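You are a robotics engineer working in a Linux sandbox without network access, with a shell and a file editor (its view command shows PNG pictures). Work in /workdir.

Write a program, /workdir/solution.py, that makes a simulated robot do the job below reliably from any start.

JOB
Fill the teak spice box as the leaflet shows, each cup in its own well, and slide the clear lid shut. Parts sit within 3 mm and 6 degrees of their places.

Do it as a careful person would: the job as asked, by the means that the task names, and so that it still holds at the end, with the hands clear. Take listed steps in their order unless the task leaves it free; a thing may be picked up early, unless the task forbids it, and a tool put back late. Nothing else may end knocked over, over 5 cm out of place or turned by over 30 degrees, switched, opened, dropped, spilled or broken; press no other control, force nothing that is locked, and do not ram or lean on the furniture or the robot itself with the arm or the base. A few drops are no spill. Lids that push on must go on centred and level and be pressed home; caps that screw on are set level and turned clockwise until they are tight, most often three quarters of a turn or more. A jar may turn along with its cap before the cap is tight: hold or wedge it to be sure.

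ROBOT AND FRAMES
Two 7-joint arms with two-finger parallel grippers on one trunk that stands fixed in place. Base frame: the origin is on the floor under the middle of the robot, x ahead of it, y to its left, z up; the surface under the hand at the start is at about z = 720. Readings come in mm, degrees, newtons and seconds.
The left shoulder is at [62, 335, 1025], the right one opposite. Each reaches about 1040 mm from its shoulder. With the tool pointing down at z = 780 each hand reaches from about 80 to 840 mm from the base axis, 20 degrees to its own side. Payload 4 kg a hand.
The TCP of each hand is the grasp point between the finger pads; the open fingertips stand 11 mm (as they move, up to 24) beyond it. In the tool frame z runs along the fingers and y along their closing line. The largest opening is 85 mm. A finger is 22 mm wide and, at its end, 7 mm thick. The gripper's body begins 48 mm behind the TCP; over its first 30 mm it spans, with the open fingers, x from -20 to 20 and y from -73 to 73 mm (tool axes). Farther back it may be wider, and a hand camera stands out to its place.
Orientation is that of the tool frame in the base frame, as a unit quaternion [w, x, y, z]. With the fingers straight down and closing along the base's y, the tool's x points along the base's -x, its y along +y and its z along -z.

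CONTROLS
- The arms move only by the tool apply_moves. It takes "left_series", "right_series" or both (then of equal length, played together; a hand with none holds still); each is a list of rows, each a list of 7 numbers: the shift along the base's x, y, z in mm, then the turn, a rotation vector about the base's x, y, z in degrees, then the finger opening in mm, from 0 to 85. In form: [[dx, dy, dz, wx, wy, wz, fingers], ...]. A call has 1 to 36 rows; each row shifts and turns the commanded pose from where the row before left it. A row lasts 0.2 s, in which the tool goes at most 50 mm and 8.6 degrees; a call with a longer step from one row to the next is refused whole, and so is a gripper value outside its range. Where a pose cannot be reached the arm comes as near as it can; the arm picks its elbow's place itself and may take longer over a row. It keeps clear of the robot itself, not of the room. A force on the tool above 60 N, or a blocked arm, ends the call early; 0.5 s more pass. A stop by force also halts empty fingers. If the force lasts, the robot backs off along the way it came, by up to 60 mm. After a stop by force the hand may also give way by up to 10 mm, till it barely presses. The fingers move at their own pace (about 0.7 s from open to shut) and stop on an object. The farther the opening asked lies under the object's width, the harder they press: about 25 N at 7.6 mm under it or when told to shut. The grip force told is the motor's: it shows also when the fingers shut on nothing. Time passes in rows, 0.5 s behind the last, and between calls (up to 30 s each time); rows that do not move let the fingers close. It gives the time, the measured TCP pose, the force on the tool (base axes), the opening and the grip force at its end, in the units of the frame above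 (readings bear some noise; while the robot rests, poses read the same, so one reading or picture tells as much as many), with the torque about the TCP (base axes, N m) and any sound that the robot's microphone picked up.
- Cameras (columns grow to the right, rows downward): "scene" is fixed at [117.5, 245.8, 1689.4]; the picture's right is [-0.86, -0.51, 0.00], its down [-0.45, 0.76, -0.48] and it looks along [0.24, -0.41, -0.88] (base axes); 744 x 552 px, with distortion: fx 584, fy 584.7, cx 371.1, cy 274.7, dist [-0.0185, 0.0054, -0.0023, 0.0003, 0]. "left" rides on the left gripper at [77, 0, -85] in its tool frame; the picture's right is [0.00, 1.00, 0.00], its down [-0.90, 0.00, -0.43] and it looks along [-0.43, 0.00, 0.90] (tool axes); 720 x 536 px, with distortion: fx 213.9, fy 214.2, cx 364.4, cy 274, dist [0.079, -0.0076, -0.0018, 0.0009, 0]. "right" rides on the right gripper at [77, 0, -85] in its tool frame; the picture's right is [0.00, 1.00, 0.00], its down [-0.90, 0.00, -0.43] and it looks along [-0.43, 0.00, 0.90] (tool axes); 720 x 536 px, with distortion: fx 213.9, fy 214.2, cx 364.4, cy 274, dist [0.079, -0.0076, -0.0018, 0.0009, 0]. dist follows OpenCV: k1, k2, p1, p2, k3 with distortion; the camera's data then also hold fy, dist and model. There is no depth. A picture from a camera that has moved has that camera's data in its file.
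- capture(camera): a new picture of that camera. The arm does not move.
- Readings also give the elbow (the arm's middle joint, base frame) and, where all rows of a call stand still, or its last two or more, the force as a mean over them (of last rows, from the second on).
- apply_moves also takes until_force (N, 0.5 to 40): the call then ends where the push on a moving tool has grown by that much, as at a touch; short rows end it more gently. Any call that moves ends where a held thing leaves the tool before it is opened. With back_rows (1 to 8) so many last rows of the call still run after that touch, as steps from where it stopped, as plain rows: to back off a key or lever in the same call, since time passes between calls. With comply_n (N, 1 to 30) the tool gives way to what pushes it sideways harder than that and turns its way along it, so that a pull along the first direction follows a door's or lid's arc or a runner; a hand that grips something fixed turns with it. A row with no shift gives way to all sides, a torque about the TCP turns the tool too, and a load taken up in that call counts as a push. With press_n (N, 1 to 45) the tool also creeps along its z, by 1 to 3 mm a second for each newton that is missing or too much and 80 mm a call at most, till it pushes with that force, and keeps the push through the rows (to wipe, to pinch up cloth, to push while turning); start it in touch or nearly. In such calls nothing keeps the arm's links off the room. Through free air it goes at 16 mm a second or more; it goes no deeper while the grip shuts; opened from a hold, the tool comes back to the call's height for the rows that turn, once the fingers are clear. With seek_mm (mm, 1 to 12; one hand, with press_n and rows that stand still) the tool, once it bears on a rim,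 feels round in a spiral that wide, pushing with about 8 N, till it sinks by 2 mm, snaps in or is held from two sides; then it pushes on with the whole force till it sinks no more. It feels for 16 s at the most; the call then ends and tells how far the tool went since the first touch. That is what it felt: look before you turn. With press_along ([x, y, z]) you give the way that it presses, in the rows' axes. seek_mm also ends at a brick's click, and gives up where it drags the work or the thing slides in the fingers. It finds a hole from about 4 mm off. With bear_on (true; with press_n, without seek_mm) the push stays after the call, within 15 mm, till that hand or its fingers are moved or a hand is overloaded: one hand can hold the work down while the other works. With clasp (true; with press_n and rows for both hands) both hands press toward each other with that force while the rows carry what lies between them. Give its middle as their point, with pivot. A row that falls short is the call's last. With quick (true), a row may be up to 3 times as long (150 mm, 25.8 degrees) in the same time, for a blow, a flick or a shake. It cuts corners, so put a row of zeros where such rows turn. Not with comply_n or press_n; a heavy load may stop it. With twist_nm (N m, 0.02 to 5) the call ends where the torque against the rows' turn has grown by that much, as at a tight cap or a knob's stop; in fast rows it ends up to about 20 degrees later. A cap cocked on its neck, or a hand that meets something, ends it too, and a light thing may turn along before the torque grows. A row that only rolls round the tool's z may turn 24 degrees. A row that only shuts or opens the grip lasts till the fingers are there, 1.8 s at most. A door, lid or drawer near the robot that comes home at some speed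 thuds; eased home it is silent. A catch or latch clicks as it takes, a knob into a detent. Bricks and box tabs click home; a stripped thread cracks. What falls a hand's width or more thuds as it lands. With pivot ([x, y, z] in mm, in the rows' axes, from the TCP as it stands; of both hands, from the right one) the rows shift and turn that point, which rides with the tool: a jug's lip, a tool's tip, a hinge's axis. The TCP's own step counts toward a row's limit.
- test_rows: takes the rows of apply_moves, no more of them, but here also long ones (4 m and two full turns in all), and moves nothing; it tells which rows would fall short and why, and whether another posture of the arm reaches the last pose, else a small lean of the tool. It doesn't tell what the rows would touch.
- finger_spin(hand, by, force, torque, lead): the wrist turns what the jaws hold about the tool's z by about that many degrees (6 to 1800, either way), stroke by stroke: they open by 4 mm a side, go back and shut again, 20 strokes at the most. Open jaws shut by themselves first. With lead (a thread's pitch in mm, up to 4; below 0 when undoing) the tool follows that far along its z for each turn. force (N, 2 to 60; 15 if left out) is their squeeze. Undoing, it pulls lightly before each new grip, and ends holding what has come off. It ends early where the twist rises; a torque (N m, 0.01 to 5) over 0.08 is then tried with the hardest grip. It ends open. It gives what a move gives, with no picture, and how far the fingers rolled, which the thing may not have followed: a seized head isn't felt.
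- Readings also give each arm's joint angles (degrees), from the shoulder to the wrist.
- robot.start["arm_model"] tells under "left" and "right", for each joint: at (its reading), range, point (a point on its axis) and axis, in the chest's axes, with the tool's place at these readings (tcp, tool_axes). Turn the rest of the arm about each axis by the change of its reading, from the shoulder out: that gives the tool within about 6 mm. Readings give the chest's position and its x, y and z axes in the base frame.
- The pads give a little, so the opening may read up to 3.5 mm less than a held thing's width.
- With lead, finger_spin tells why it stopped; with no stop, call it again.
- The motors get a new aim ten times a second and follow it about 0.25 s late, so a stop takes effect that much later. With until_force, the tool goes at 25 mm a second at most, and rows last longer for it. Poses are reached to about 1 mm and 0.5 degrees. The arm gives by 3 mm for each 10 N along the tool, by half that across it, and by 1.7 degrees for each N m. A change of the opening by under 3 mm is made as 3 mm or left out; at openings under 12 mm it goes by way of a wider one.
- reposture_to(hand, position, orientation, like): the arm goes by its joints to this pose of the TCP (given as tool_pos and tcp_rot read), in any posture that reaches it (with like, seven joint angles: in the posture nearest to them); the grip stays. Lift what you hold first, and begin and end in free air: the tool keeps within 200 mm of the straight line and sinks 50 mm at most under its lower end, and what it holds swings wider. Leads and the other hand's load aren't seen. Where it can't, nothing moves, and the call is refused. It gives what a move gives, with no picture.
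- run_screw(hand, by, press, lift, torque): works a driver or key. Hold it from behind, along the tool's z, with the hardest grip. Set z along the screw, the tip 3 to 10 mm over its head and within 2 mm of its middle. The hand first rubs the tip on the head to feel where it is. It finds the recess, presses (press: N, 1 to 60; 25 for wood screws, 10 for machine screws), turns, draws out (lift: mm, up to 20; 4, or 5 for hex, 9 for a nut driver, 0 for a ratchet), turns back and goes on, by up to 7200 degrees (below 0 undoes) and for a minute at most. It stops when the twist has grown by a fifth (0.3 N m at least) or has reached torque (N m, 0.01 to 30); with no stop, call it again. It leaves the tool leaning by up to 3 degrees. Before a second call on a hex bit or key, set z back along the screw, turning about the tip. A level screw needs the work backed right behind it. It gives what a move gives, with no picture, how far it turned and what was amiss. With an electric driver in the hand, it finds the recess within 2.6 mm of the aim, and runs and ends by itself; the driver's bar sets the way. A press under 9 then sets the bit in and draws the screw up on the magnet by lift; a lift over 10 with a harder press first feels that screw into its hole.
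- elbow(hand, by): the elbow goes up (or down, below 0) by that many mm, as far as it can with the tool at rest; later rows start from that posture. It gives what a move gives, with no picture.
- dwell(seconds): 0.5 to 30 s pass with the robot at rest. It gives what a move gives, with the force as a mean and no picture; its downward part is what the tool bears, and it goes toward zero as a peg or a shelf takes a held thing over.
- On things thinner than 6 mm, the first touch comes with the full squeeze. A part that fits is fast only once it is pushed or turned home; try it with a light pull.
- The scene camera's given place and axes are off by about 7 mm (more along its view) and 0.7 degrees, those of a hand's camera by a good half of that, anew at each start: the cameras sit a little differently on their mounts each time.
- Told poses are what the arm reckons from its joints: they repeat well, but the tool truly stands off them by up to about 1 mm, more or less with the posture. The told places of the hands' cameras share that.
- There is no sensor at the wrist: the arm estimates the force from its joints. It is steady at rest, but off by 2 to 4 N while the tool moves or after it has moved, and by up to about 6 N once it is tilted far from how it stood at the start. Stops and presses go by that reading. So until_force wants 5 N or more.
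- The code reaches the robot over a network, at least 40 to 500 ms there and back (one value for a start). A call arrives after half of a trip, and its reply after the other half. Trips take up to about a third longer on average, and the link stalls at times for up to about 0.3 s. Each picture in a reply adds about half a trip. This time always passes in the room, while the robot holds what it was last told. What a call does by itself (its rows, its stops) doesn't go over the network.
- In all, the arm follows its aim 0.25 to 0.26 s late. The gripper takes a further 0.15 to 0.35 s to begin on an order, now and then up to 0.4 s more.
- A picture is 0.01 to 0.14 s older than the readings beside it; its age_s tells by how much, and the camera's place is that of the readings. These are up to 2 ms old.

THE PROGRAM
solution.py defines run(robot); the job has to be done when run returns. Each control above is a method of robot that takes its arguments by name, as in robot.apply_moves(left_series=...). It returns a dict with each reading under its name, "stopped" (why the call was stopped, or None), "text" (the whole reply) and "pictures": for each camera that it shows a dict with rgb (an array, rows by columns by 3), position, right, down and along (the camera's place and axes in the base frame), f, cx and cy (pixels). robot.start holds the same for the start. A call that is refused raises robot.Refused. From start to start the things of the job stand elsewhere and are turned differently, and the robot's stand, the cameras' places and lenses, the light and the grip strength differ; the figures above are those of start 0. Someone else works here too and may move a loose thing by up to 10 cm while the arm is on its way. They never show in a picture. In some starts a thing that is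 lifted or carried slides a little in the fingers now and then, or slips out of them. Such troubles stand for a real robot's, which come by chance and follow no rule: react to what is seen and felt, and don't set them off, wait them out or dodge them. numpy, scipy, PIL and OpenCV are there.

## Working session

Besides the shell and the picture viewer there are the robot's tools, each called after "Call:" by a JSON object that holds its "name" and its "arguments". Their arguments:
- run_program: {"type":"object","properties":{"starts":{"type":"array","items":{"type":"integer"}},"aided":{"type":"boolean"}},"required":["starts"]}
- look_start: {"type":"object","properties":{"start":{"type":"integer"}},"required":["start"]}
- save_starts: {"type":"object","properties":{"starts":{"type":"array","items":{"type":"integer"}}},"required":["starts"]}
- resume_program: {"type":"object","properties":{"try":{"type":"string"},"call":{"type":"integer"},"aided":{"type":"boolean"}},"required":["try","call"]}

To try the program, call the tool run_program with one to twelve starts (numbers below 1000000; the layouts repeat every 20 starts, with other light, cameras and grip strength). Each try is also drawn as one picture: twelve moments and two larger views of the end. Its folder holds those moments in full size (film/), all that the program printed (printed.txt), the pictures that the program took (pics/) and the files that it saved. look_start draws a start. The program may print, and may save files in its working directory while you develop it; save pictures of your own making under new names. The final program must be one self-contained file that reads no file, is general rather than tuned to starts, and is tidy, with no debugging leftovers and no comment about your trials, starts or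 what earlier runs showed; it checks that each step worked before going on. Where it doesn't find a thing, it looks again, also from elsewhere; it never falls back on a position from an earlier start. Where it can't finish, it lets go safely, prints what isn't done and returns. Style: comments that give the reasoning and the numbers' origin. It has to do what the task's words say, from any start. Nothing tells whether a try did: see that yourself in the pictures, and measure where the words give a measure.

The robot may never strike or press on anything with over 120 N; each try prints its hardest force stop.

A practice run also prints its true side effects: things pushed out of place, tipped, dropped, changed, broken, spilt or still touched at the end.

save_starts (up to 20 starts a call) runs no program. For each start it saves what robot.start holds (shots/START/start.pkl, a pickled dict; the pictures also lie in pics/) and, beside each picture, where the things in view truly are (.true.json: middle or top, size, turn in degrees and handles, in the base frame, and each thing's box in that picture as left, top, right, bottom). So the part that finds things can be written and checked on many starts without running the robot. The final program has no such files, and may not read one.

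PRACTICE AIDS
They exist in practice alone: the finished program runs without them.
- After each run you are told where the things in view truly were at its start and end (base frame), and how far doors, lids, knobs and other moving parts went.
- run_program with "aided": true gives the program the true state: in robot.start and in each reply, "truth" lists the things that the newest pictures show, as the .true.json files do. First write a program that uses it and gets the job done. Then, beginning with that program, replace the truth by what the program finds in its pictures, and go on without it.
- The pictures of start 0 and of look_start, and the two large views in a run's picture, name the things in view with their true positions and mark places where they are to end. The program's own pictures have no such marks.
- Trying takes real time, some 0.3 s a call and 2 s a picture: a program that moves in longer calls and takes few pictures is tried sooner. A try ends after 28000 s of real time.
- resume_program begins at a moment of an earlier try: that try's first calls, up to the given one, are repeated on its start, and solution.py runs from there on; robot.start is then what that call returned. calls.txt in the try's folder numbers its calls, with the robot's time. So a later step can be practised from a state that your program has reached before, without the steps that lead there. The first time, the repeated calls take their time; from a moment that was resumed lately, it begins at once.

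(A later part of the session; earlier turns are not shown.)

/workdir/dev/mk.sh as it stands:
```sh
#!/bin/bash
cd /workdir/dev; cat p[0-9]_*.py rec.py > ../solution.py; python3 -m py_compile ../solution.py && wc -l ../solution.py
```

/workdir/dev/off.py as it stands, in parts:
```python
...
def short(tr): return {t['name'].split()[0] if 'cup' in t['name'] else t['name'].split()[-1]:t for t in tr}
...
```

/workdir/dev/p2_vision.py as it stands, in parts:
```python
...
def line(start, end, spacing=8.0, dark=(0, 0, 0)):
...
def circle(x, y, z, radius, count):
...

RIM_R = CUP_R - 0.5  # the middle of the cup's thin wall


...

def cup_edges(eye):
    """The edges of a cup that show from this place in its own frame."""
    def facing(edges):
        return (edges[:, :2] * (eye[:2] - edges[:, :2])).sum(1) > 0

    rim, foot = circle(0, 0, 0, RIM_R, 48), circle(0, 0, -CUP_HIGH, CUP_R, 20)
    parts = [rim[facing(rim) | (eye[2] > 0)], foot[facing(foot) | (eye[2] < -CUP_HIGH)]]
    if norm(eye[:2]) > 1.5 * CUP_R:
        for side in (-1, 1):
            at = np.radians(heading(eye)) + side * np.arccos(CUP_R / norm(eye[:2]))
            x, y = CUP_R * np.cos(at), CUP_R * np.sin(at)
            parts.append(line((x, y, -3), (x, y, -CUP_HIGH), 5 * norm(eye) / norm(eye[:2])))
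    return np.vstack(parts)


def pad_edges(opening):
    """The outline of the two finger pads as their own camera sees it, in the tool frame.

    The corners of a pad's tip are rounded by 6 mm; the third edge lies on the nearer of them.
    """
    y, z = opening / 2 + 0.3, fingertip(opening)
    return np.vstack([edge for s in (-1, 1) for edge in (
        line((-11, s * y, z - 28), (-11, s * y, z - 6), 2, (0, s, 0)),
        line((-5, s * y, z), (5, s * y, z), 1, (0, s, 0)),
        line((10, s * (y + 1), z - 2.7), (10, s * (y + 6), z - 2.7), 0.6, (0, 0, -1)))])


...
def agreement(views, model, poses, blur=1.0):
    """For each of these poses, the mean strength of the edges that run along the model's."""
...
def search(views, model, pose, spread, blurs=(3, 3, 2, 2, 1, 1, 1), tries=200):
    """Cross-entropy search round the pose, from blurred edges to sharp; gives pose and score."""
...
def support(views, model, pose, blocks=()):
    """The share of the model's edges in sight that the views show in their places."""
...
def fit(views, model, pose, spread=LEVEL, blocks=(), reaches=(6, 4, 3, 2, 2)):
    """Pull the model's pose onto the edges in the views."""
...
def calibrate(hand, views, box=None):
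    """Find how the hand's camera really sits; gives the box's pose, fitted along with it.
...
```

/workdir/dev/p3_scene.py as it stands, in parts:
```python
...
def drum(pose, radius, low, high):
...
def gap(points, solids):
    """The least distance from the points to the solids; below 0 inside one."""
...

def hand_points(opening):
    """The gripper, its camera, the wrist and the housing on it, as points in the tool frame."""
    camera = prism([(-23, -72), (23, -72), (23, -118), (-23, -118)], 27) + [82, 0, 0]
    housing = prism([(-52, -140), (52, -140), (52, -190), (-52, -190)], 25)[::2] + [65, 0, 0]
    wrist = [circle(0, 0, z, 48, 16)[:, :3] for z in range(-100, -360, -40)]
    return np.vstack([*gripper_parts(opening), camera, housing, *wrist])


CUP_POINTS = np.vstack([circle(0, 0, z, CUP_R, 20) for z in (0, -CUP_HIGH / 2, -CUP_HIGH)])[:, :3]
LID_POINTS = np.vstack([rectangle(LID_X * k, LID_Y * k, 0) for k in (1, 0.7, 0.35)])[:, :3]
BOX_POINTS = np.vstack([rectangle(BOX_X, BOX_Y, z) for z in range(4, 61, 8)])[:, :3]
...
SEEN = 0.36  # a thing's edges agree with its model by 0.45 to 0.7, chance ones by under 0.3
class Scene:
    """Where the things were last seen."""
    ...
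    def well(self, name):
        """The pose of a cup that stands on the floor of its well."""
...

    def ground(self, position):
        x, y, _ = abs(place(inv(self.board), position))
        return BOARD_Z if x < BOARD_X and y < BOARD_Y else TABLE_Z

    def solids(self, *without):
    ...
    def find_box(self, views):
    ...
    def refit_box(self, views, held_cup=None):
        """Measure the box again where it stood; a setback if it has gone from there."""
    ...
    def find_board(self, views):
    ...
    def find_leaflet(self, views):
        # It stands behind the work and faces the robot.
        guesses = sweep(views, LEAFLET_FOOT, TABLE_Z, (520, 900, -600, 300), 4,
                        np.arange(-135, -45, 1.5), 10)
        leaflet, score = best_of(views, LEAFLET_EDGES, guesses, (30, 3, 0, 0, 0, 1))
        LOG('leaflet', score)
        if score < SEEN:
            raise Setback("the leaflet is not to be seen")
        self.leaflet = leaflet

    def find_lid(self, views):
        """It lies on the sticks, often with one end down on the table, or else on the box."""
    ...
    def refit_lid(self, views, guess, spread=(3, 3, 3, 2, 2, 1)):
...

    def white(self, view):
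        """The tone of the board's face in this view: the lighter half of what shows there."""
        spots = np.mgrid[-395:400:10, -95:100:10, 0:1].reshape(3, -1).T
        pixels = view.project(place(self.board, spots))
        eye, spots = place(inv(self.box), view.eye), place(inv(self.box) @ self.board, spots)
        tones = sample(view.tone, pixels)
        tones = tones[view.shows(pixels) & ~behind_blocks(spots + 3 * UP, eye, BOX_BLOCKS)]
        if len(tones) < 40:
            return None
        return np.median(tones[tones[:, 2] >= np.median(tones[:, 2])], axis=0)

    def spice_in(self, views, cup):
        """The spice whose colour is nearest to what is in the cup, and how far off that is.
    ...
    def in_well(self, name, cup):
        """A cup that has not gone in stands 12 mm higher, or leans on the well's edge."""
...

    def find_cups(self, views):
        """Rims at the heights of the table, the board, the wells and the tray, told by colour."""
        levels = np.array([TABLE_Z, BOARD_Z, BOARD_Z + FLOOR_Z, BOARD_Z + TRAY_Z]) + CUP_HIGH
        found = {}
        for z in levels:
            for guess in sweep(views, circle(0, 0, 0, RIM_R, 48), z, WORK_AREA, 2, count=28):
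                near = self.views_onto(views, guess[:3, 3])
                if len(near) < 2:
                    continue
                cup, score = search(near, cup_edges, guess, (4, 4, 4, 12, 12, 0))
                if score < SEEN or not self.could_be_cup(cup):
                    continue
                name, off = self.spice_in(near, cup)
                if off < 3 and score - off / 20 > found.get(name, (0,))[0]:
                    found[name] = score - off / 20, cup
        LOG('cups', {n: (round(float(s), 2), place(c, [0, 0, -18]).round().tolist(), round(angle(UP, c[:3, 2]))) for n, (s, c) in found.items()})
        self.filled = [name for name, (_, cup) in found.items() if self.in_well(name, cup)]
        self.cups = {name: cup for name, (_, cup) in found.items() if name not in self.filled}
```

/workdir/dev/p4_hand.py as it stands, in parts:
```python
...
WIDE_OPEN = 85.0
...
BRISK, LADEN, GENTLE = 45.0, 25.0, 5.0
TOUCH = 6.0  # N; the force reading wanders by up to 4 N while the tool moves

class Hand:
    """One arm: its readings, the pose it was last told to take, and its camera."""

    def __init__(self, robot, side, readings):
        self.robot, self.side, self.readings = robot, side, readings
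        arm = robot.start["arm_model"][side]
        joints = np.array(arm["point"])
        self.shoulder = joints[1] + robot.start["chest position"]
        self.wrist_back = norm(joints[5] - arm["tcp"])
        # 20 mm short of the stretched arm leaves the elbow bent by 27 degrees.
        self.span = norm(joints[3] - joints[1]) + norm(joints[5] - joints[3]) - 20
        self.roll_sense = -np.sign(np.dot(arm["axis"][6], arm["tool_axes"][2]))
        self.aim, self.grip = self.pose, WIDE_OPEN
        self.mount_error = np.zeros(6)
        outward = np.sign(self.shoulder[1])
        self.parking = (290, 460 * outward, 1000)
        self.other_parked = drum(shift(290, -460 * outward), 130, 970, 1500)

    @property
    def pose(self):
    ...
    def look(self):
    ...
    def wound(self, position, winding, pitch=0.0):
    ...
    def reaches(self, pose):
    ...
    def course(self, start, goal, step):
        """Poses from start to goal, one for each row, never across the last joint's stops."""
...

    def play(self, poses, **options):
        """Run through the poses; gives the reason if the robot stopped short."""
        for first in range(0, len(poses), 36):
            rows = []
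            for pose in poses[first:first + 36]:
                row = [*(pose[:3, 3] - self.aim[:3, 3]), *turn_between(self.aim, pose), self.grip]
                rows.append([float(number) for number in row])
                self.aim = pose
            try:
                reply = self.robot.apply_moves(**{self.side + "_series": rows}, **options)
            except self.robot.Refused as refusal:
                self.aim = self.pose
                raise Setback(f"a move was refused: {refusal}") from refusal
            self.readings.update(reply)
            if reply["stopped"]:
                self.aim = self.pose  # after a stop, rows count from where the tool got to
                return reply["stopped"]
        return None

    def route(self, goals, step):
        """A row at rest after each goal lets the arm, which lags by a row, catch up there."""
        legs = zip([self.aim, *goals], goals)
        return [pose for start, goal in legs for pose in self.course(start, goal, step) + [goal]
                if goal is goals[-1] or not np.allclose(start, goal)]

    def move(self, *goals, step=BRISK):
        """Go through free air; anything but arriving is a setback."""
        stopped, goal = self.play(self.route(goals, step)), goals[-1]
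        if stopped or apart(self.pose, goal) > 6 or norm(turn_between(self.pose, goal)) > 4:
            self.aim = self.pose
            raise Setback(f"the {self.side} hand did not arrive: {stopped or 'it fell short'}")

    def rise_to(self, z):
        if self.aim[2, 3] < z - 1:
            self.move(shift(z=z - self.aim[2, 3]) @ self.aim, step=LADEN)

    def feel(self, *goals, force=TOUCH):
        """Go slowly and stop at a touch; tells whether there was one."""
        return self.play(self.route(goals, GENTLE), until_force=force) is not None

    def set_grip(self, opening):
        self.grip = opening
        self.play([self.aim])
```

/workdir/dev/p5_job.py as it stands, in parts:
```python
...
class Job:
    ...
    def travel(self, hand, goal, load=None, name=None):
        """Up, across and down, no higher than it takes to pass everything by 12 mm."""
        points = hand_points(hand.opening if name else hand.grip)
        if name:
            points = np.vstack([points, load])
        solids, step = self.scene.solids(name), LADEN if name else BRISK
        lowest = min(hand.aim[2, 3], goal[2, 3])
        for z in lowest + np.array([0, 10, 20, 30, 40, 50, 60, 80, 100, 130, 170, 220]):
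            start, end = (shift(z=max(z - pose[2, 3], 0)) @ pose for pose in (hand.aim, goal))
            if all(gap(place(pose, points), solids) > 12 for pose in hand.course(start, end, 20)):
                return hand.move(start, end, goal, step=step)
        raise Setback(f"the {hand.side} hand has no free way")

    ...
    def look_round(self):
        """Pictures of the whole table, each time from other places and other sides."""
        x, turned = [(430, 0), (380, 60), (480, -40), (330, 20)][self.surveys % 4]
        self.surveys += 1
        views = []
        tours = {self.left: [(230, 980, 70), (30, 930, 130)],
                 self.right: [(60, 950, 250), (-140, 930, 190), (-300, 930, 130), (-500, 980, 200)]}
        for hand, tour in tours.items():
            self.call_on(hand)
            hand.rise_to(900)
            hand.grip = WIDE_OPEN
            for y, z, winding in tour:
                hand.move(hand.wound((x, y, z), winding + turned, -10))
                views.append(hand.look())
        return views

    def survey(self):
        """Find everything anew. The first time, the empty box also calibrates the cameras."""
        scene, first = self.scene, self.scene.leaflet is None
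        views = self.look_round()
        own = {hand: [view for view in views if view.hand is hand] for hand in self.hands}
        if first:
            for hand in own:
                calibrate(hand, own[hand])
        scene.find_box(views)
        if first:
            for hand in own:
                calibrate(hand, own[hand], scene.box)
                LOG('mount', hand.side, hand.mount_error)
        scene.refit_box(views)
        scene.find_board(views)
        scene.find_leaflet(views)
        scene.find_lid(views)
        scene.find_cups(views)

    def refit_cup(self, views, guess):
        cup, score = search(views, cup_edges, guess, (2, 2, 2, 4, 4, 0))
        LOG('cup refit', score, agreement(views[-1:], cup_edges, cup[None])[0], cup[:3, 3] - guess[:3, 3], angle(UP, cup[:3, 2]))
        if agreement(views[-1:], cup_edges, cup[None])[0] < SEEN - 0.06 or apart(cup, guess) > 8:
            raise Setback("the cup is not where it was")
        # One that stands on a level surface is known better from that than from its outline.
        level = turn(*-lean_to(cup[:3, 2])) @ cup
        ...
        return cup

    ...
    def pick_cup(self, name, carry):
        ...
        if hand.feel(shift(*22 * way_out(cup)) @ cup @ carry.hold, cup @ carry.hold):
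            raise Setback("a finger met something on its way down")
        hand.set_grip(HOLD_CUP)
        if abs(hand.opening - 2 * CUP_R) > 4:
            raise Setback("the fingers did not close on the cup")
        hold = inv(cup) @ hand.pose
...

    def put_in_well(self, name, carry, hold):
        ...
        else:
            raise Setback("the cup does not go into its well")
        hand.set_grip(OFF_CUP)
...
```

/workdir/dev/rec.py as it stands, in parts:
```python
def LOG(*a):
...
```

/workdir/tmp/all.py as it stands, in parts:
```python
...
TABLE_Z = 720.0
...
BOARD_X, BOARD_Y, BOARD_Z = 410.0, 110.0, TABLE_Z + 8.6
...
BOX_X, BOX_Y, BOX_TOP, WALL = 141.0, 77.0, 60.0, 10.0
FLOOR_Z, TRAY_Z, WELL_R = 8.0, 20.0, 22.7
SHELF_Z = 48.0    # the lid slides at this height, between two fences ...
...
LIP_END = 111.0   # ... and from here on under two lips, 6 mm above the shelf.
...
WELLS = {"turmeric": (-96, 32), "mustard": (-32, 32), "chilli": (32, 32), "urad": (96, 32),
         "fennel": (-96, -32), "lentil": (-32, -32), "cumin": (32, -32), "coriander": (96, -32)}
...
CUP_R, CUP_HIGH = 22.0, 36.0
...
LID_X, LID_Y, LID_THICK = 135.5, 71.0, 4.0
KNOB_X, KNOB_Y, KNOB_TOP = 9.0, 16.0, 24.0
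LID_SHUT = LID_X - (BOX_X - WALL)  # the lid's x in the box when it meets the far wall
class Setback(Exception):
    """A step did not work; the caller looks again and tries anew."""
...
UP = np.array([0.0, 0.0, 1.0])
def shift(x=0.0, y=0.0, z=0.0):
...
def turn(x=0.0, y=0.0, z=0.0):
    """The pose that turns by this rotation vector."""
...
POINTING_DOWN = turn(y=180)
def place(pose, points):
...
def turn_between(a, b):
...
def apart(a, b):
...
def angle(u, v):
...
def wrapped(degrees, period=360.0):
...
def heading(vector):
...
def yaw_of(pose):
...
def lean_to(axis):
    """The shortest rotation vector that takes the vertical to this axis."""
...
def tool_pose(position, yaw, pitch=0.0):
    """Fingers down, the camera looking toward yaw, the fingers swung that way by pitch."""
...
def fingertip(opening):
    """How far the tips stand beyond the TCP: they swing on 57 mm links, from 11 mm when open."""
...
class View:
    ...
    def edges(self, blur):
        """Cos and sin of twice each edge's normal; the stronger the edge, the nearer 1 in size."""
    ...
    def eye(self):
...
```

```bash
cd /workdir/dev; python3 - <<'E'
s=open('p2_vision.py').read()
a=s.index('def cup_edges'); b=s.index('def pad_edges')
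s=s[:a]+'''def facing(edges, eye):
    return (edges[:, :2] * (eye[:2] - edges[:, :2])).sum(1) > 0


def cup_body(eye, spacing):
    """The outline of a cup's wall and of its foot, which is rounded by 4 mm, from this place."""
    foot = circle(0, 0, 2.4 - CUP_HIGH, CUP_R - 0.4, int(120 / spacing))
    parts = [foot[facing(foot, eye) | (eye[2] < -CUP_HIGH)]]
    if norm(eye[:2]) > 1.5 * CUP_R:
        for side in (-1, 1):
            at = np.radians(heading(eye)) + side * np.arccos(CUP_R / norm(eye[:2]))
            x, y = (CUP_R - 0.2) * np.cos(at), (CUP_R - 0.2) * np.sin(at)
            parts.append(line((x, y, -5), (x, y, 3 - CUP_HIGH), spacing * norm(eye) / norm(eye[:2])))
    return np.vstack(parts)


def cup_edges(eye):
    return np.vstack([CUP_RIM[facing(CUP_RIM, eye) | (eye[2] > 0)], cup_body(eye, 5)])


def held_cup_edges(eye):
    """This close the rim has a width: its near half shows its inner edge, the rest its outer."""
    inner, outer = circle(0, 0, 0, CUP_R - 1.3, 32), circle(0, 0, 0, CUP_R, 32)
    return np.vstack([inner[facing(inner, eye)], outer[~facing(inner, eye)], cup_body(eye, 2)])


'''+s[b:]
s=s.replace('''RIM_R = CUP_R - 0.5  # the middle of the cup's thin wall
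''','''RIM_R = CUP_R - 1  # from afar, the two edges of a cup's thin rim blur into one at this radius
CUP_RIM = circle(0, 0, 0, RIM_R, 48)
''')
open('p2_vision.py','w').write(s)

s=open('p3_scene.py').read()
s=s.replace("circle(0, 0, 0, RIM_R, 48)","CUP_RIM")
s=s.replace('''    def ground(self, position):
        x, y, _ = abs(place(inv(self.board), position))
        return BOARD_Z if x < BOARD_X and y < BOARD_Y else TABLE_Z
''','''    def off_board(self, position):
        """How far beyond the board's edge a place is."""
        return max(abs(place(inv(self.board), position))[:2] - [BOARD_X, BOARD_Y])

    def ground(self, position):
        return TABLE_Z if self.off_board(position) > 0 else BOARD_Z
''')
s=s.replace('''    def find_cups(self''','''    def refit_cup(self, views, cup):
        """Pictures tell a cup's place well, but its height and lean only to 5 mm and 10 degrees.

        So it is taken to rest on the table or the board wherever that fits. It then stands
        level, unless it has its foot on the board's edge, which tips it by 11 to 28 degrees.
        """
        lean, spread = angle(UP, cup[:3, 2]), (2, 2, 1.5, 3, 3, 0)
        if lean < (7 if 5 < self.off_board(cup[:3, 3]) < 35 else 14):
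            for z in np.array([TABLE_Z, BOARD_Z]) + CUP_HIGH:
                if abs(cup[2, 3] - z) < 6 and abs(self.ground(cup[:3, 3]) + CUP_HIGH - z) < (
                        10 if abs(self.off_board(cup[:3, 3])) < 4 else 1):
                    level = turn(*-lean_to(cup[:3, 2])) @ cup
                    level[:3, 3] = *cup[:2, 3], z
                    cup, spread = level, (2, 2, 0, 0, 0, 0)
        else:
            points = place(cup, CUP_POINTS)
            lowest = points[points[:, 2].argmin()]
            if abs(self.ground(lowest) - lowest[2]) < 6:
                cup, spread = shift(z=self.ground(lowest) - lowest[2]) @ cup, (2, 2, 0.3, 2, 2, 0)
        return search(views, cup_edges, cup, spread)[0]

    def find_cups(self''')
open('p3_scene.py','w').write(s)

s=open('p4_hand.py').read()
s=s.replace('''        outward = np.sign(self.shoulder[1])
        self.parking = (290, 460 * outward, 1000)
        self.other_parked = drum(shift(290, -460 * outward), 130, 970, 1500)
''','''        self.other_parked = drum(shift(*PARKING["left" if side == "right" else "right"]), 130, -30, 500)
''')
s=s.replace('''

class Hand:''','''
# Where a hand waits while the other works. The left one stays inside its shoulder, as a wall
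# stands close by on that side; both are far enough out to keep the upper arm off the vertical.
PARKING = {"left": (520, 280, 1000), "right": (420, -580, 1000)}


class Hand:''',1)
a=s.index('    def play(self'); 
s=s[:a]+'''    def route(self, goals, step):
        """A row at rest after each goal lets the arm, which lags by a row, catch up there."""
        legs = zip([self.aim, *goals], goals)
        return [pose for start, goal in legs for pose in self.course(start, goal, step) + [goal]
                if not np.allclose(start, goal)]

    def play(self, poses, **options):
        """Run through the poses; gives the reason if the robot stopped short."""
        for first in range(0, len(poses), 36):
            aims = [self.aim, *poses[first:first + 36]]
            rows = [[*map(float, (*(b - a)[:3, 3], *turn_between(a, b), self.grip))]
                    for a, b in zip(aims, aims[1:])]
            try:
                reply = self.robot.apply_moves(**{self.side + "_series": rows}, **options)
            except self.robot.Refused as refusal:
                raise Setback(f"a move was refused: {refusal}") from refusal
            self.readings.update(reply)
            if reply["stopped"]:
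                self.aim = self.pose  # after a stop, rows count from about where the tool got to
                return reply["stopped"]
            self.aim = aims[-1]
        return None

    def move(self, *goals, step=BRISK):
        """Go through free air; anything but arriving is a setback."""
        def is_off(mm):
            return apart(self.pose, goals[-1]) > mm or norm(turn_between(self.pose, goals[-1])) > mm

        stopped = self.play(self.route(goals, step))
        if not stopped and is_off(1.2) and not is_off(15):
            # The arm's own scatter is smaller: a stop or a press has shifted what rows count from.
            LOG('resync', self.pose[:3, 3] - goals[-1][:3, 3], turn_between(goals[-1], self.pose))
            self.aim = self.pose
            stopped = self.play(self.route(goals[-1:], step))
        if stopped or is_off(4):
            self.aim = self.pose
            raise Setback(f"the {self.side} hand did not arrive: {stopped or 'it fell short'}")

    def rise_to(self, z):
        if self.aim[2, 3] < z - 1:
            self.move(shift(z=z - self.aim[2, 3]) @ self.aim, step=LADEN)

    def feel(self, *goals, step=GENTLE, force=TOUCH):
        """Go slowly and stop at a touch; tells whether there was one."""
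        return self.play(self.route(goals, step), until_force=force) is not None

    def set_grip(self, opening):
        self.grip = opening
        self.play([self.aim])

    def raise_elbow(self):
        """Left to itself the elbow swings out a little with each move, toward joint stops and
        walls. The third joint tells by how much."""
        if abs(self.readings[self.side + "_joint angles"][2]) > 30:
            try:
                self.readings.update(self.robot.elbow(hand=self.side, by=200))
            except self.robot.Refused:
                pass  # it is as high as it goes here


'''
open('p4_hand.py','w').write(s)
E
cat > p5_plan.py <<'E'
# ---------------------------------------------------------------------------- planning

# Openings for a cup: coming down round it, the same in tight places, holding it, letting go.
ROUND_CUP, CLOSE_ROUND_CUP, HOLD_CUP, OFF_CUP = 58.0, 51.0, 34.0, 49.0
ROUND_KNOB, HOLD_KNOB = 44.0, 0.0
LOOK_HEIGHT = 105.0  # over a grasp, for the first of the two looks at a thing
LID_AHEAD = BOX_X + LID_X + 10  # the lid's x in the box before it goes in

Carry = namedtuple("Carry", "cost hand hold opening pick spin")


def cup_hold(pitch):
    """The tool's pose in a cup's frame. The pads cover the top 18 mm, so that they end 6 mm
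    over the tray when the cup is in its well; a pitched hand turns about their middle."""
    return shift(z=-9 - abs(pitch) / 10) @ turn(y=-pitch) @ shift(z=13) @ POINTING_DOWN


def way_out(cup):
    """The fingers come and go along a standing cup's axis, and from above for a lying one."""
    return cup[:3, 2] if cup[2, 2] > 0.75 else UP


def stances(hand, cup, hold, opening, solids):
    """The ways round a cup that the hand can stand in, each as a cost and the cup's frame."""
    points = hand_points(opening)
    for spin in range(0, 360, 15):
        frame = cup @ turn(z=spin)
        tool = frame @ hold
        way_in = [shift(*far * way_out(cup)) @ tool for far in (0, 15, 35)]
        if hand.reaches(tool) and hand.reaches(shift(z=LOOK_HEIGHT) @ tool):
            room = gap(swept(points, way_in), [*solids, hand.other_parked])
            if room > 0.5:
                yield 12 / min(room, 8) + abs(hand.winding(tool) - 180) / 150, frame


def plan_carry(scene, hands, name, goal, pitches):
    """The cheapest way for one hand to take the cup to the goal; None if there is none."""
    solids, best = scene.solids(name), None
    for opening, pitch, hand in itertools.product((ROUND_CUP, CLOSE_ROUND_CUP), pitches, hands):
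        # A pitch, a change of hands and a narrow opening are each taken only for good reason.
        price = abs(pitch) / 5 + hands.index(hand) + (ROUND_CUP - opening) / 2
        if best and best.cost < price + 4:
            continue
        hold = cup_hold(pitch)
        picks = list(stances(hand, scene.cups[name], hold, opening, solids))
        puts = list(stances(hand, goal, hold, OFF_CUP, solids)) if picks else []
        for (pick_cost, pick), (put_cost, put) in itertools.product(picks, puts):
            swing = abs(hand.winding(put @ hold) - hand.winding(pick @ hold))
            cost = price + pick_cost + put_cost + swing / 150
            if best is None or cost < best.cost:
                best = Carry(cost, hand, hold, opening, pick, inv(goal) @ put)
    return best


def free_spots(scene, hands, name, near):
    """Level places where both hands could get at the cup, the near and roomy ones first."""
    solids, spots = scene.solids(name, "ground"), []
    for x, y in itertools.product(range(290, 600, 20), range(-500, 300, 20)):
        spot = shift(x, y, scene.ground((x, y, 0)) + CUP_HIGH)
        if (abs(scene.off_board(spot[:3, 3])) > CUP_R + 15
                and all(hand.reaches(hand.wound(spot[:3, 3] + 130 * UP, 180)) for hand in hands)):
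            room = gap(place(spot, CUP_POINTS), solids)
            if room > 15:
                spots.append((apart(spot, near) - 5 * min(room, 60), spot))
    return [spot for _, spot in sorted(spots, key=lambda entry: entry[0])]


def lid_hold(side):
    """The tool's pose in the lid's frame. The fingers close along the lid, so that they push it
    squarely and the camera sees all of it; their tips end 4 mm over it."""
    return tool_pose((0, 0, KNOB_TOP + 8), 90 * side)


def lid_sides(scene, hand, box, margin):
    """The sides from which the hand can run the lid into a box that stands so."""
    run = [box @ shift(x, 0, SHELF_Z) for x in np.linspace(LID_SHUT, LID_AHEAD + margin, 6)]
    solids = scene.solids("ground", "sticks", "box", "lid", *WELLS)
    sides = []
    for side in (-1, 1):
        tools = [lid @ lid_hold(side) for lid in run]
        points = np.vstack([swept(LID_POINTS, run), swept(hand_points(ROUND_KNOB), tools)])
        unbroken = np.ptp([hand.winding(tool) for tool in tools]) < 120
        if unbroken and all(map(hand.reaches, tools)) and gap(points, solids) > margin:
            sides.append(side)
    return sides


def spanner(hand, box, goal, tips_z):
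    """Tool poses that take the box to the goal, with the open fingers as a spanner.

    They straddle the middle of a long wall at 27 degrees, clear by 4 mm, and meet it after a
    turn of 6; the arm gives by 2 more. They then push sideways, which does not pry them apart.
    """
    by = wrapped(yaw_of(goal) - yaw_of(box))
    boxes = [shift(*share * (goal - box)[:2, 3]) @ box @ turn(z=share * by)
             for share in np.linspace(0, 1, int(abs(by) / 3) + 2)]
    options = []
    for wall, flip in itertools.product((-1, 1), (0, 180)):
        def astride(slant):
            middle = (0, wall * (BOX_Y - WALL / 2), tips_z + fingertip(WIDE_OPEN))
            return tool_pose(middle, 90 + flip - np.sign(by) * slant)

        tools = [*(box @ astride(slant) for slant in (27, 24, 21)),
                 *(pose @ astride(19) for pose in boxes),
                 *(boxes[-1] @ astride(slant) for slant in (22, 25))]
        windings = np.array([hand.winding(tool) for tool in tools])
        if all(map(hand.reaches, tools)):
            options.append((abs(windings - 180).max(), tools))
    return boxes, min(options, key=lambda option: option[0])[1] if options else None


def plan_room(scene, hand):
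    """The least turn of the box that gives the lid a free run."""
    solids, options = scene.solids("ground", "box", *WELLS), []
    for by, aside in itertools.product(range(-120, 121, 10), (0, 20, 40, -20)):
        goal = shift(y=aside) @ scene.box @ turn(z=by)
        if by and lid_sides(scene, hand, goal, 35):  # enough for a turn that ends 4 degrees off
            boxes, tools = spanner(hand, scene.box, goal, SHELF_Z)
            if tools:
                crowding = max(8 - gap(swept(BOX_POINTS, boxes[1:]), solids), 0)
                options.append((abs(by) + abs(aside) + 20 * crowding, goal))
    if not options:
        raise Setback("there is no room to run the lid in")
    return min(options, key=lambda option: option[0])[1]


E
python3 - <<'E'
s=open('/workdir/dev/p3_scene.py').read()
s=s.replace('''def hand_points(opening):''','''def swept(points, poses):
    return np.vstack([place(pose, points) for pose in poses])


def hand_points(opening):''')
open('/workdir/dev/p3_scene.py','w').write(s)
E
rm p5_job.py; cat > p6_job.py <<'E'
# ---------------------------------------------------------------------------- the job

class Job:
    def __init__(self, robot):
        readings = dict(robot.start)
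        self.left, self.right = Hand(robot, "left", readings), Hand(robot, "right", readings)
        self.hand = self.right  # the one at work
        self.load = None        # the name of what it holds ...
        self.hold = None        # ... and the tool's pose in that thing's frame
        self.scene = Scene()
        self.surveys = 0
        self.box_home = None    # where the box stood before it was turned for the lid

    # ------------------------------------------------------------------------ getting about

    @property
    def hands(self):
        return [self.hand, self.left if self.hand is self.right else self.right]

    def park(self, hand):
        if apart(hand.aim, shift(*PARKING[hand.side])) > 10:
            hand.rise_to(870)
            hand.move(hand.wound(PARKING[hand.side], np.clip(hand.winding(hand.aim), 60, 300)))
            hand.raise_elbow()

    def call_on(self, hand):
        self.hand = hand
        self.park(self.hands[1])

    def travel(self, goal):
        """Up, across and down, no higher than it takes to pass everything by 12 mm."""
        hand, solids = self.hand, self.scene.solids(self.load)
        points = hand_points(max(hand.opening, hand.grip))
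        if self.load:
            shape = LID_POINTS if self.load == "lid" else CUP_POINTS
            points = np.vstack([points, place(inv(self.hold), shape)])
        for z in min(hand.aim[2, 3], goal[2, 3]) + np.array([*range(0, 100, 10), 130, 170, 220]):
            start, end = (shift(z=max(z - pose[2, 3], 0)) @ pose for pose in (hand.aim, goal))
            if all(gap(place(pose, points), solids) > 12 for pose in hand.course(start, end, 20)):
                return hand.move(start, end, goal, step=LADEN if self.load else BRISK)
        raise Setback(f"the {hand.side} hand has no free way")

    def holds(self, name):
        """The pads give by up to 3.5 mm; shut on nothing, they close 10 mm further."""
        return abs(self.hand.opening - 2 * (KNOB_X if name == "lid" else CUP_R)) < 4.5

    def let_go(self, opening):
        self.load = None
        self.hand.set_grip(opening)
        self.hand.move(shift(z=45) @ self.hand.aim, step=2 * GENTLE)

    # ------------------------------------------------------------------------ looking

    def look_round(self):
        """Pictures of the whole table, each time from other places and other sides."""
        ahead, aside, turned = [(0, 0, 0), (30, -60, 50), (-20, 30, -30)][self.surveys % 3]
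        self.surveys += 1
        tours = {self.left: [(200, 980, 70), (20, 930, 130)],
                 self.right: [(10, 950, 250), (-150, 930, 190), (-310, 930, 130), (-500, 980, 200)]}
        views = []
        for hand, tour in tours.items():
            self.call_on(hand)
            hand.rise_to(870)
            hand.grip = WIDE_OPEN
            for y, z, winding in tour:
                hand.raise_elbow()
                hand.move(hand.wound((450 + ahead, y + aside, z), winding + turned, -10))
                views.append(hand.look())
        return views

    def survey(self):
        """Find everything anew. The first time, the empty box also calibrates the cameras."""
        scene, views = self.scene, self.look_round()
        first = scene.leaflet is None
        own = {hand: [view for view in views if view.hand is hand] for hand in self.hands if first}
        for hand in own:
            calibrate(hand, own[hand])
        scene.find_box(views)
        for hand in own:
            calibrate(hand, own[hand], scene.box)
            LOG('mount', hand.side, hand.mount_error)
        scene.refit_box(views)
        scene.find_board(views)
        scene.find_leaflet(views)
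        scene.find_lid(views)
        scene.find_cups(views)

    def look_over(self, position):
        """Two pictures from 160 mm over a place, from different sides."""
        self.call_on(self.right)
        hand, views = self.hand, []
        hand.grip = WIDE_OPEN
        first = np.clip(hand.winding(hand.aim), 60, 300)
        for winding in (first, first + 70 * np.sign(180.5 - first)):
            self.travel(hand.wound((*position[:2], BOARD_Z + 170), winding, -10))
            views.append(hand.look())
        hand.raise_elbow()
        return views

    def measure_hold(self, view):
        """Things slide in the fingers: see how this one sits now, and give its pose."""
        if not self.holds(self.load):
            raise Setback(f"the {self.load} has slipped out of the fingers")
        thing = view.tool @ inv(self.hold)
        if self.load == "lid":
            thing = self.scene.refit_lid([view], thing, (1, 2, 3, 4, 1, 1))
        else:
            # Between the flat pads a cup can only slide and pitch.
            thing, score = search([view], held_cup_edges, thing, (3, 0.3, 4, 0, 5, 0), tries=400)
            thing = fit([view], held_cup_edges, thing, (3, 0.2, 3, 0, 3, 0), reaches=(3, 2, 2))
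            LOG('in hand', score, (self.hold @ inv(view.tool) @ thing)[:3, 3], turn_between(shift(), self.hold @ inv(view.tool) @ thing)[1], support([view], held_cup_edges, thing))
            if score < SEEN - 0.1:
                raise Setback("the cup is not to be seen in the fingers")
        self.hold = inv(thing) @ view.tool
        return thing

    # ------------------------------------------------------------------------ the cups

    def pick_cup(self, name, carry):
        """Look at the cup twice on the way down, since it may be moved at any time."""
        hand, cup, views = carry.hand, carry.pick, []
        self.call_on(hand)
        hand.grip = carry.opening
        self.travel(shift(z=LOOK_HEIGHT) @ cup @ carry.hold)
        hand.raise_elbow()
        for far in (35, 22):  # the fingertips are then 17 and 4 mm over the rim
            views.append(hand.look())
            cup = self.scene.refit_cup(views, cup)
            LOG('cup refit', agreement(views[-1:], cup_edges, cup[None])[0], (cup - carry.pick)[:3, 3], angle(UP, cup[:3, 2]), self.scene.spice_in(views[-1:], cup))
            if agreement(views[-1:], cup_edges, cup[None])[0] < SEEN - 0.05:
                raise Setback("the cup is not where it was")
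            hand.move(shift(*far * way_out(cup)) @ cup @ carry.hold, step=LADEN)
        if hand.feel(cup @ carry.hold):
            raise Setback("a finger met something on its way down")
        hand.set_grip(HOLD_CUP)
        if not self.holds(name):
            raise Setback("the fingers did not close on the cup")
        self.load, self.hold = name, carry.hold
        hand.move(shift(*12 * way_out(cup)) @ hand.aim, step=GENTLE)

    def put_in_well(self, spin):
        """A cup enters only within 0.7 mm, so cup and box are measured in the same picture."""
        hand, scene, name = self.hand, self.scene, self.load
        depth = TRAY_Z - FLOOR_Z

        def over_well(height):
            return shift(z=height) @ scene.well(name) @ spin @ self.hold

        self.travel(over_well(BOX_TOP - FLOOR_Z + 5))
        state = "hovering"
        for _ in range(12):
            view = hand.look()
            cup = self.measure_hold(view)
            scene.refit_box([view], cup)
            height = (cup - scene.well(name))[2, 3]
            LOG('well', state, height, place(inv(scene.well(name) @ spin) @ cup, (0, 0, -36))[:2], angle(UP, cup[:3, 2]), hand.force)
            if state != "hovering" and scene.in_well(name, cup):
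                break
            if state == "hovering":
                if not hand.feel(over_well(height), over_well(depth + 4)):
                    hand.feel(over_well(-2), step=GENTLE / 2)
                state = "touching"
            elif state == "touching" and height < depth + 3:
                # On the tray it has to feel for the well; in the well it only rubs.
                how = {"seek_mm": 4} if height > depth - 3 else {"comply_n": 3}
                hand.play([hand.aim] * 6, press_n=8, **how)
                hand.aim, state = hand.pose, "pressed"
            else:
                hand.move(shift(z=max(depth + 8 - height, 8)) @ hand.aim, step=GENTLE)
                state = "hovering"
        else:
            raise Setback("the cup does not go into its well")
        self.let_go(OFF_CUP)
        if not scene.shows_filled([hand.look()], name):
            raise Setback("the cup has not stayed in its well")
        scene.filled.append(name)
        del scene.cups[name]

    def put_down(self, pose):
        """Set the load down there, by feel."""
        hand = self.hand
        self.travel(shift(z=25) @ pose @ self.hold)
        self.measure_hold(hand.look())
        hand.feel(shift(z=15) @ pose @ self.hold, shift(z=-5) @ pose @ self.hold)
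        self.let_go(ROUND_KNOB if self.load == "lid" else CLOSE_ROUND_CUP)

    def advance_cup(self, name):
        """Take the cup to its well, or else stand it on a spot from where that can be done."""
        scene = self.scene
        if name not in scene.cups:
            raise Setback(f"the {name} is not to be seen")
        carry = plan_carry(scene, self.hands, name, scene.well(name), (0, -10, 10, -20, 20))
        if carry:
            LOG('plan', name, carry.hand.side, carry.cost, carry.opening, angle(UP, -carry.hold[:3, 2]), yaw_of(carry.spin))
            self.pick_cup(name, carry)
            return self.put_in_well(carry.spin)
        for spot in free_spots(scene, self.hands, name, scene.cups[name])[:15:5]:
            carry = plan_carry(scene, self.hands, name, spot, (0, -20, 20, -45, 45, -60, 60))
            if carry:
                LOG('relay', name, carry.hand.side, carry.cost, carry.opening, angle(UP, -carry.hold[:3, 2]), spot[:3, 3])
                self.pick_cup(name, carry)
                self.put_down(spot @ carry.spin)
                scene.cups[name] = spot
                return None
        raise Setback(f"no hand can get at the {name}")

    # ------------------------------------------------------------------------ the box and the lid

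    def inspect_box(self):
        """Measure the box from above and see that each well holds its own spice."""
        scene, views = self.scene, self.look_over(self.scene.box[:3, 3])
        scene.refit_box(views)
        for name in WELLS:
            LOG('inspect', name, scene.spice_in(views, scene.well(name)))
            if not scene.shows_filled(views, name):
                raise Setback(f"the {name} is not in its well")
        return views

    def turn_box(self, goal, tips_z):
        hand = self.hand
        tools = spanner(hand, self.scene.box, goal, tips_z)[1]
        if not tools:
            raise Setback("the hand cannot reach to turn the box")
        hand.grip = WIDE_OPEN
        self.travel(shift(z=30) @ tools[0])
        self.scene.refit_box([hand.look()])
        if hand.feel(tools[0]) or hand.play(tools[1:], until_force=20):
            raise Setback("the box does not turn freely")
        self.let_go(WIDE_OPEN)
        self.scene.box = goal
        self.scene.find_box(self.look_over(goal[:3, 3]))
        LOG('turned', (inv(goal) @ self.scene.box)[:3, 3], yaw_of(inv(goal) @ self.scene.box))

    def pick_lid(self, sides):
        """Take the lid by its knob, with the wrist wound much as it will be at the box."""
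        hand, scene, views = self.hand, self.scene, []
        ahead = scene.box @ shift(LID_AHEAD, 0, SHELF_Z)
        solids, options = scene.solids("lid"), []
        for side, end in itertools.product(sides, (0, 180)):  # the lid goes in either way round
            lid, hold = scene.lid @ turn(z=end), lid_hold(side)
            first, last = hand.winding(lid @ hold), hand.winding(ahead @ hold)
            if hand.reaches(lid @ hold) and gap(place(lid @ hold, hand_points(ROUND_KNOB)), solids) > 1:
                options.append((abs(last - first) + abs(last - 180) / 3, lid, hold))
        if not options:
            raise Setback("the hand cannot get at the lid")
        _, lid, hold = min(options, key=lambda option: option[0])
        hand.grip = ROUND_KNOB
        self.travel(shift(z=LOOK_HEIGHT) @ lid @ hold)
        hand.raise_elbow()
        for far in (45, 22):  # the fingertips are then 30 and 7 mm over the knob
            views.append(hand.look())
            lid = scene.lid = scene.refit_lid(views[-1:], lid)
            hand.move(lid @ shift(z=far) @ hold, step=LADEN)
        if hand.feel(lid @ hold):
            raise Setback("a finger met something on its way down")
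        hand.set_grip(HOLD_KNOB)
        if not self.holds("lid"):
            raise Setback("the fingers did not close on the knob")
        self.load, self.hold = "lid", hold

    def enter_lid(self):
        """Bring the lid's front edge over the shelf, 4 mm high, and lay it on there."""
        hand, scene = self.hand, self.scene

        def at(x, height):
            return scene.box @ shift(x, 0, SHELF_Z + height) @ self.hold

        hand.move(shift(z=15) @ hand.aim, step=GENTLE)
        self.travel(at(LID_AHEAD, 25))
        for _ in range(2):
            view = hand.look()
            self.measure_hold(view)
            scene.refit_box([view])
            hand.move(at(LID_AHEAD, 4), step=GENTLE)
        before_lips = LIP_END + LID_X + 8
        if hand.feel(at(before_lips, 4)):
            raise Setback("the lid does not pass between the fences")
        hand.feel(at(before_lips, 0), step=1)

    def slide_lid(self):
        """Push the lid along its groove till it meets the far wall."""
        hand, scene = self.hand, self.scene
        for _ in range(6):
            view = hand.look()
            lid = self.measure_hold(view)
            x, y, z = (inv(scene.box) @ lid)[:3, 3]
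            if x < BOX_X:  # from farther out, too little of the box shows
                scene.refit_box([view])
                x = (inv(scene.box) @ lid)[0, 3]
            LOG('slide', x, y, z, turn_between(scene.box, lid), hand.force)
            if x < LID_SHUT + 1.5:
                return self.let_go(ROUND_KNOB)
            end = turn(z=180 * round(yaw_of(inv(scene.box) @ lid) / 180))
            run = [scene.box @ shift(along, 0, SHELF_Z + 0.6) @ end @ self.hold
                   for along in (x + 2, LID_SHUT + 6, LID_SHUT - 1.5)]
            hand.play(hand.route(run[:1], GENTLE))
            if x < LID_SHUT + 6 or not hand.feel(run[1]):
                hand.feel(run[2], step=1)
        raise Setback("the lid sticks in its groove")

    def advance_lid(self):
        """Take the next step toward a shut box that stands as it did; tells if none was left."""
        scene, views = self.scene, self.inspect_box()
        if scene.lid is None:
            raise Setback("the lid is not to be seen")
        if scene.lid_travel() is None:
            sides = lid_sides(scene, self.right, scene.box, 10)
            if not sides:
                goal = plan_room(scene, self.right)
                LOG('room', (goal - scene.box)[:3, 3], yaw_of(inv(scene.box) @ goal))
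                self.box_home = scene.box if self.box_home is None else self.box_home
                self.turn_box(goal, SHELF_Z)  # 4 mm over the cups
                return False
            self.pick_lid(sides)
            self.enter_lid()
        else:
            scene.lid = scene.refit_lid(views, scene.lid, (2, 1, 1, 0.3, 0.3, 0.5))
            LOG('lid at', (inv(scene.box) @ scene.lid)[:3, 3], scene.lid_travel())
            if scene.lid_is_shut():
                if self.box_home is None or abs(yaw_of(inv(scene.box) @ self.box_home)) < 12:
                    return True
                self.turn_box(self.box_home, SHELF_Z + LID_THICK + 2)
                scene.lid = scene.box @ shift(LID_SHUT, 0, SHELF_Z)
                return False
            self.pick_lid((-1, 1))
        self.slide_lid()
        scene.lid = scene.box @ shift(LID_SHUT, 0, SHELF_Z)
        return False

    # ------------------------------------------------------------------------ all of it

    def free_hand(self):
        """After a setback: stand what the hand holds in a safe place, and come up."""
        hand, scene = self.hand, self.scene
        hand.set_grip(hand.grip)  # fingers that have lost their load now close
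        if self.load == "lid" and self.holds("lid"):
            along = (inv(scene.box) @ hand.pose @ inv(self.hold))[:3, 3]
            in_line = abs(along[1]) < 5 and abs(along[2] - SHELF_Z) < 7
            if not in_line or along[0] > LIP_END:  # farther in, the groove bears it
                if in_line:
                    hand.feel(shift(*(LID_AHEAD - along[0]) * scene.box[:3, 0]) @ hand.aim, force=20)
                self.put_down(scene.lid)
        elif self.load and self.holds(self.load):
            hand.rise_to(BOARD_Z + BOX_TOP + 55)
            for spot in free_spots(scene, self.hands, self.load, scene.cups[self.load]):
                ways = list(stances(hand, spot, self.hold, ROUND_CUP, scene.solids(self.load)))
                if ways:
                    self.put_down(min(ways, key=lambda way: way[0])[1])
                    break
        if hand.aim[2, 3] < 870:
            self.let_go(min(max(hand.grip, hand.opening + 5), WIDE_OPEN))
        self.load = None

    def work(self):
        """Go through the leaflet's steps. After any setback, look at everything again."""
        for _ in range(14):
            try:
                if self.surveys:
                    self.free_hand()
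                self.survey()
                for _ in range(24):  # two carries for each cup, and the steps of the lid
                    waiting = [name for name in WELLS if name not in self.scene.filled]
                    if waiting:
                        self.advance_cup(waiting[0])
                    elif self.advance_lid():
                        return True
            except Setback as setback:
                LOG('SETBACK', setback)
                print(f"Setback: {setback}. Looking again.")
        return False


def run(robot):
    job = Job(robot)
    done = job.work()
    try:
        if not done:
            job.free_hand()
        job.park(job.hand)
    except Setback as setback:
        print(f"The hand could not be cleared away: {setback}.")
    if done:
        print("All eight cups are in their wells and the lid is shut.")
    else:
        missing = [name for name in WELLS if name not in job.scene.filled]
        print(f"Not done. Cups not in their wells: {', '.join(missing) or 'none'}.")
E
python3 - <<'E'
s=open('/workdir/dev/p3_scene.py').read()
s=s.replace('''    def white(self, view):''','''    def lid_travel(self):
        """How far the lid has yet to go in its groove; None if it is not in there."""
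        lid = inv(self.box) @ self.lid
        x, y, z = lid[:3, 3]
        in_line = abs(y) < 4 and abs(z - SHELF_Z) < 5 and abs(wrapped(yaw_of(lid), 180)) < 4
        return x - LID_SHUT if in_line and -5 < x < LIP_END + LID_X else None

    def lid_is_shut(self):
        travel = None if self.lid is None else self.lid_travel()
        return travel is not None and travel < 2

    def white(self, view):''')
s=s.replace('''    def refit_cup(self''','''    def shows_filled(self, views, name):
        """Whether a rim shows where that of the seated cup belongs."""
        cup, score = search(views, CUP_RIM, self.well(name), (2, 2, 0, 0, 0, 0))
        LOG('seated?', name, score, (inv(self.well(name)) @ cup)[:2, 3])
        return score > SEEN - 0.05 and self.in_well(name, cup)

    def refit_cup(self''')
s=s.replace('''        if score < SEEN:
            raise Setback("the leaflet is not to be seen")
        self.leaflet = leaflet
''','''        if score > SEEN + 0.05:  # the board's far edge passes for its foot with up to 0.39
            self.leaflet = leaflet
        elif self.leaflet is None:
            raise Setback("the leaflet is not to be seen")
''')
open('/workdir/dev/p3_scene.py','w').write(s)
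E
sed -i 's/for _ in range(14):/for _ in range(4):/' p6_job.py; ./mk.sh
```

```text
1463 ../solution.py
```

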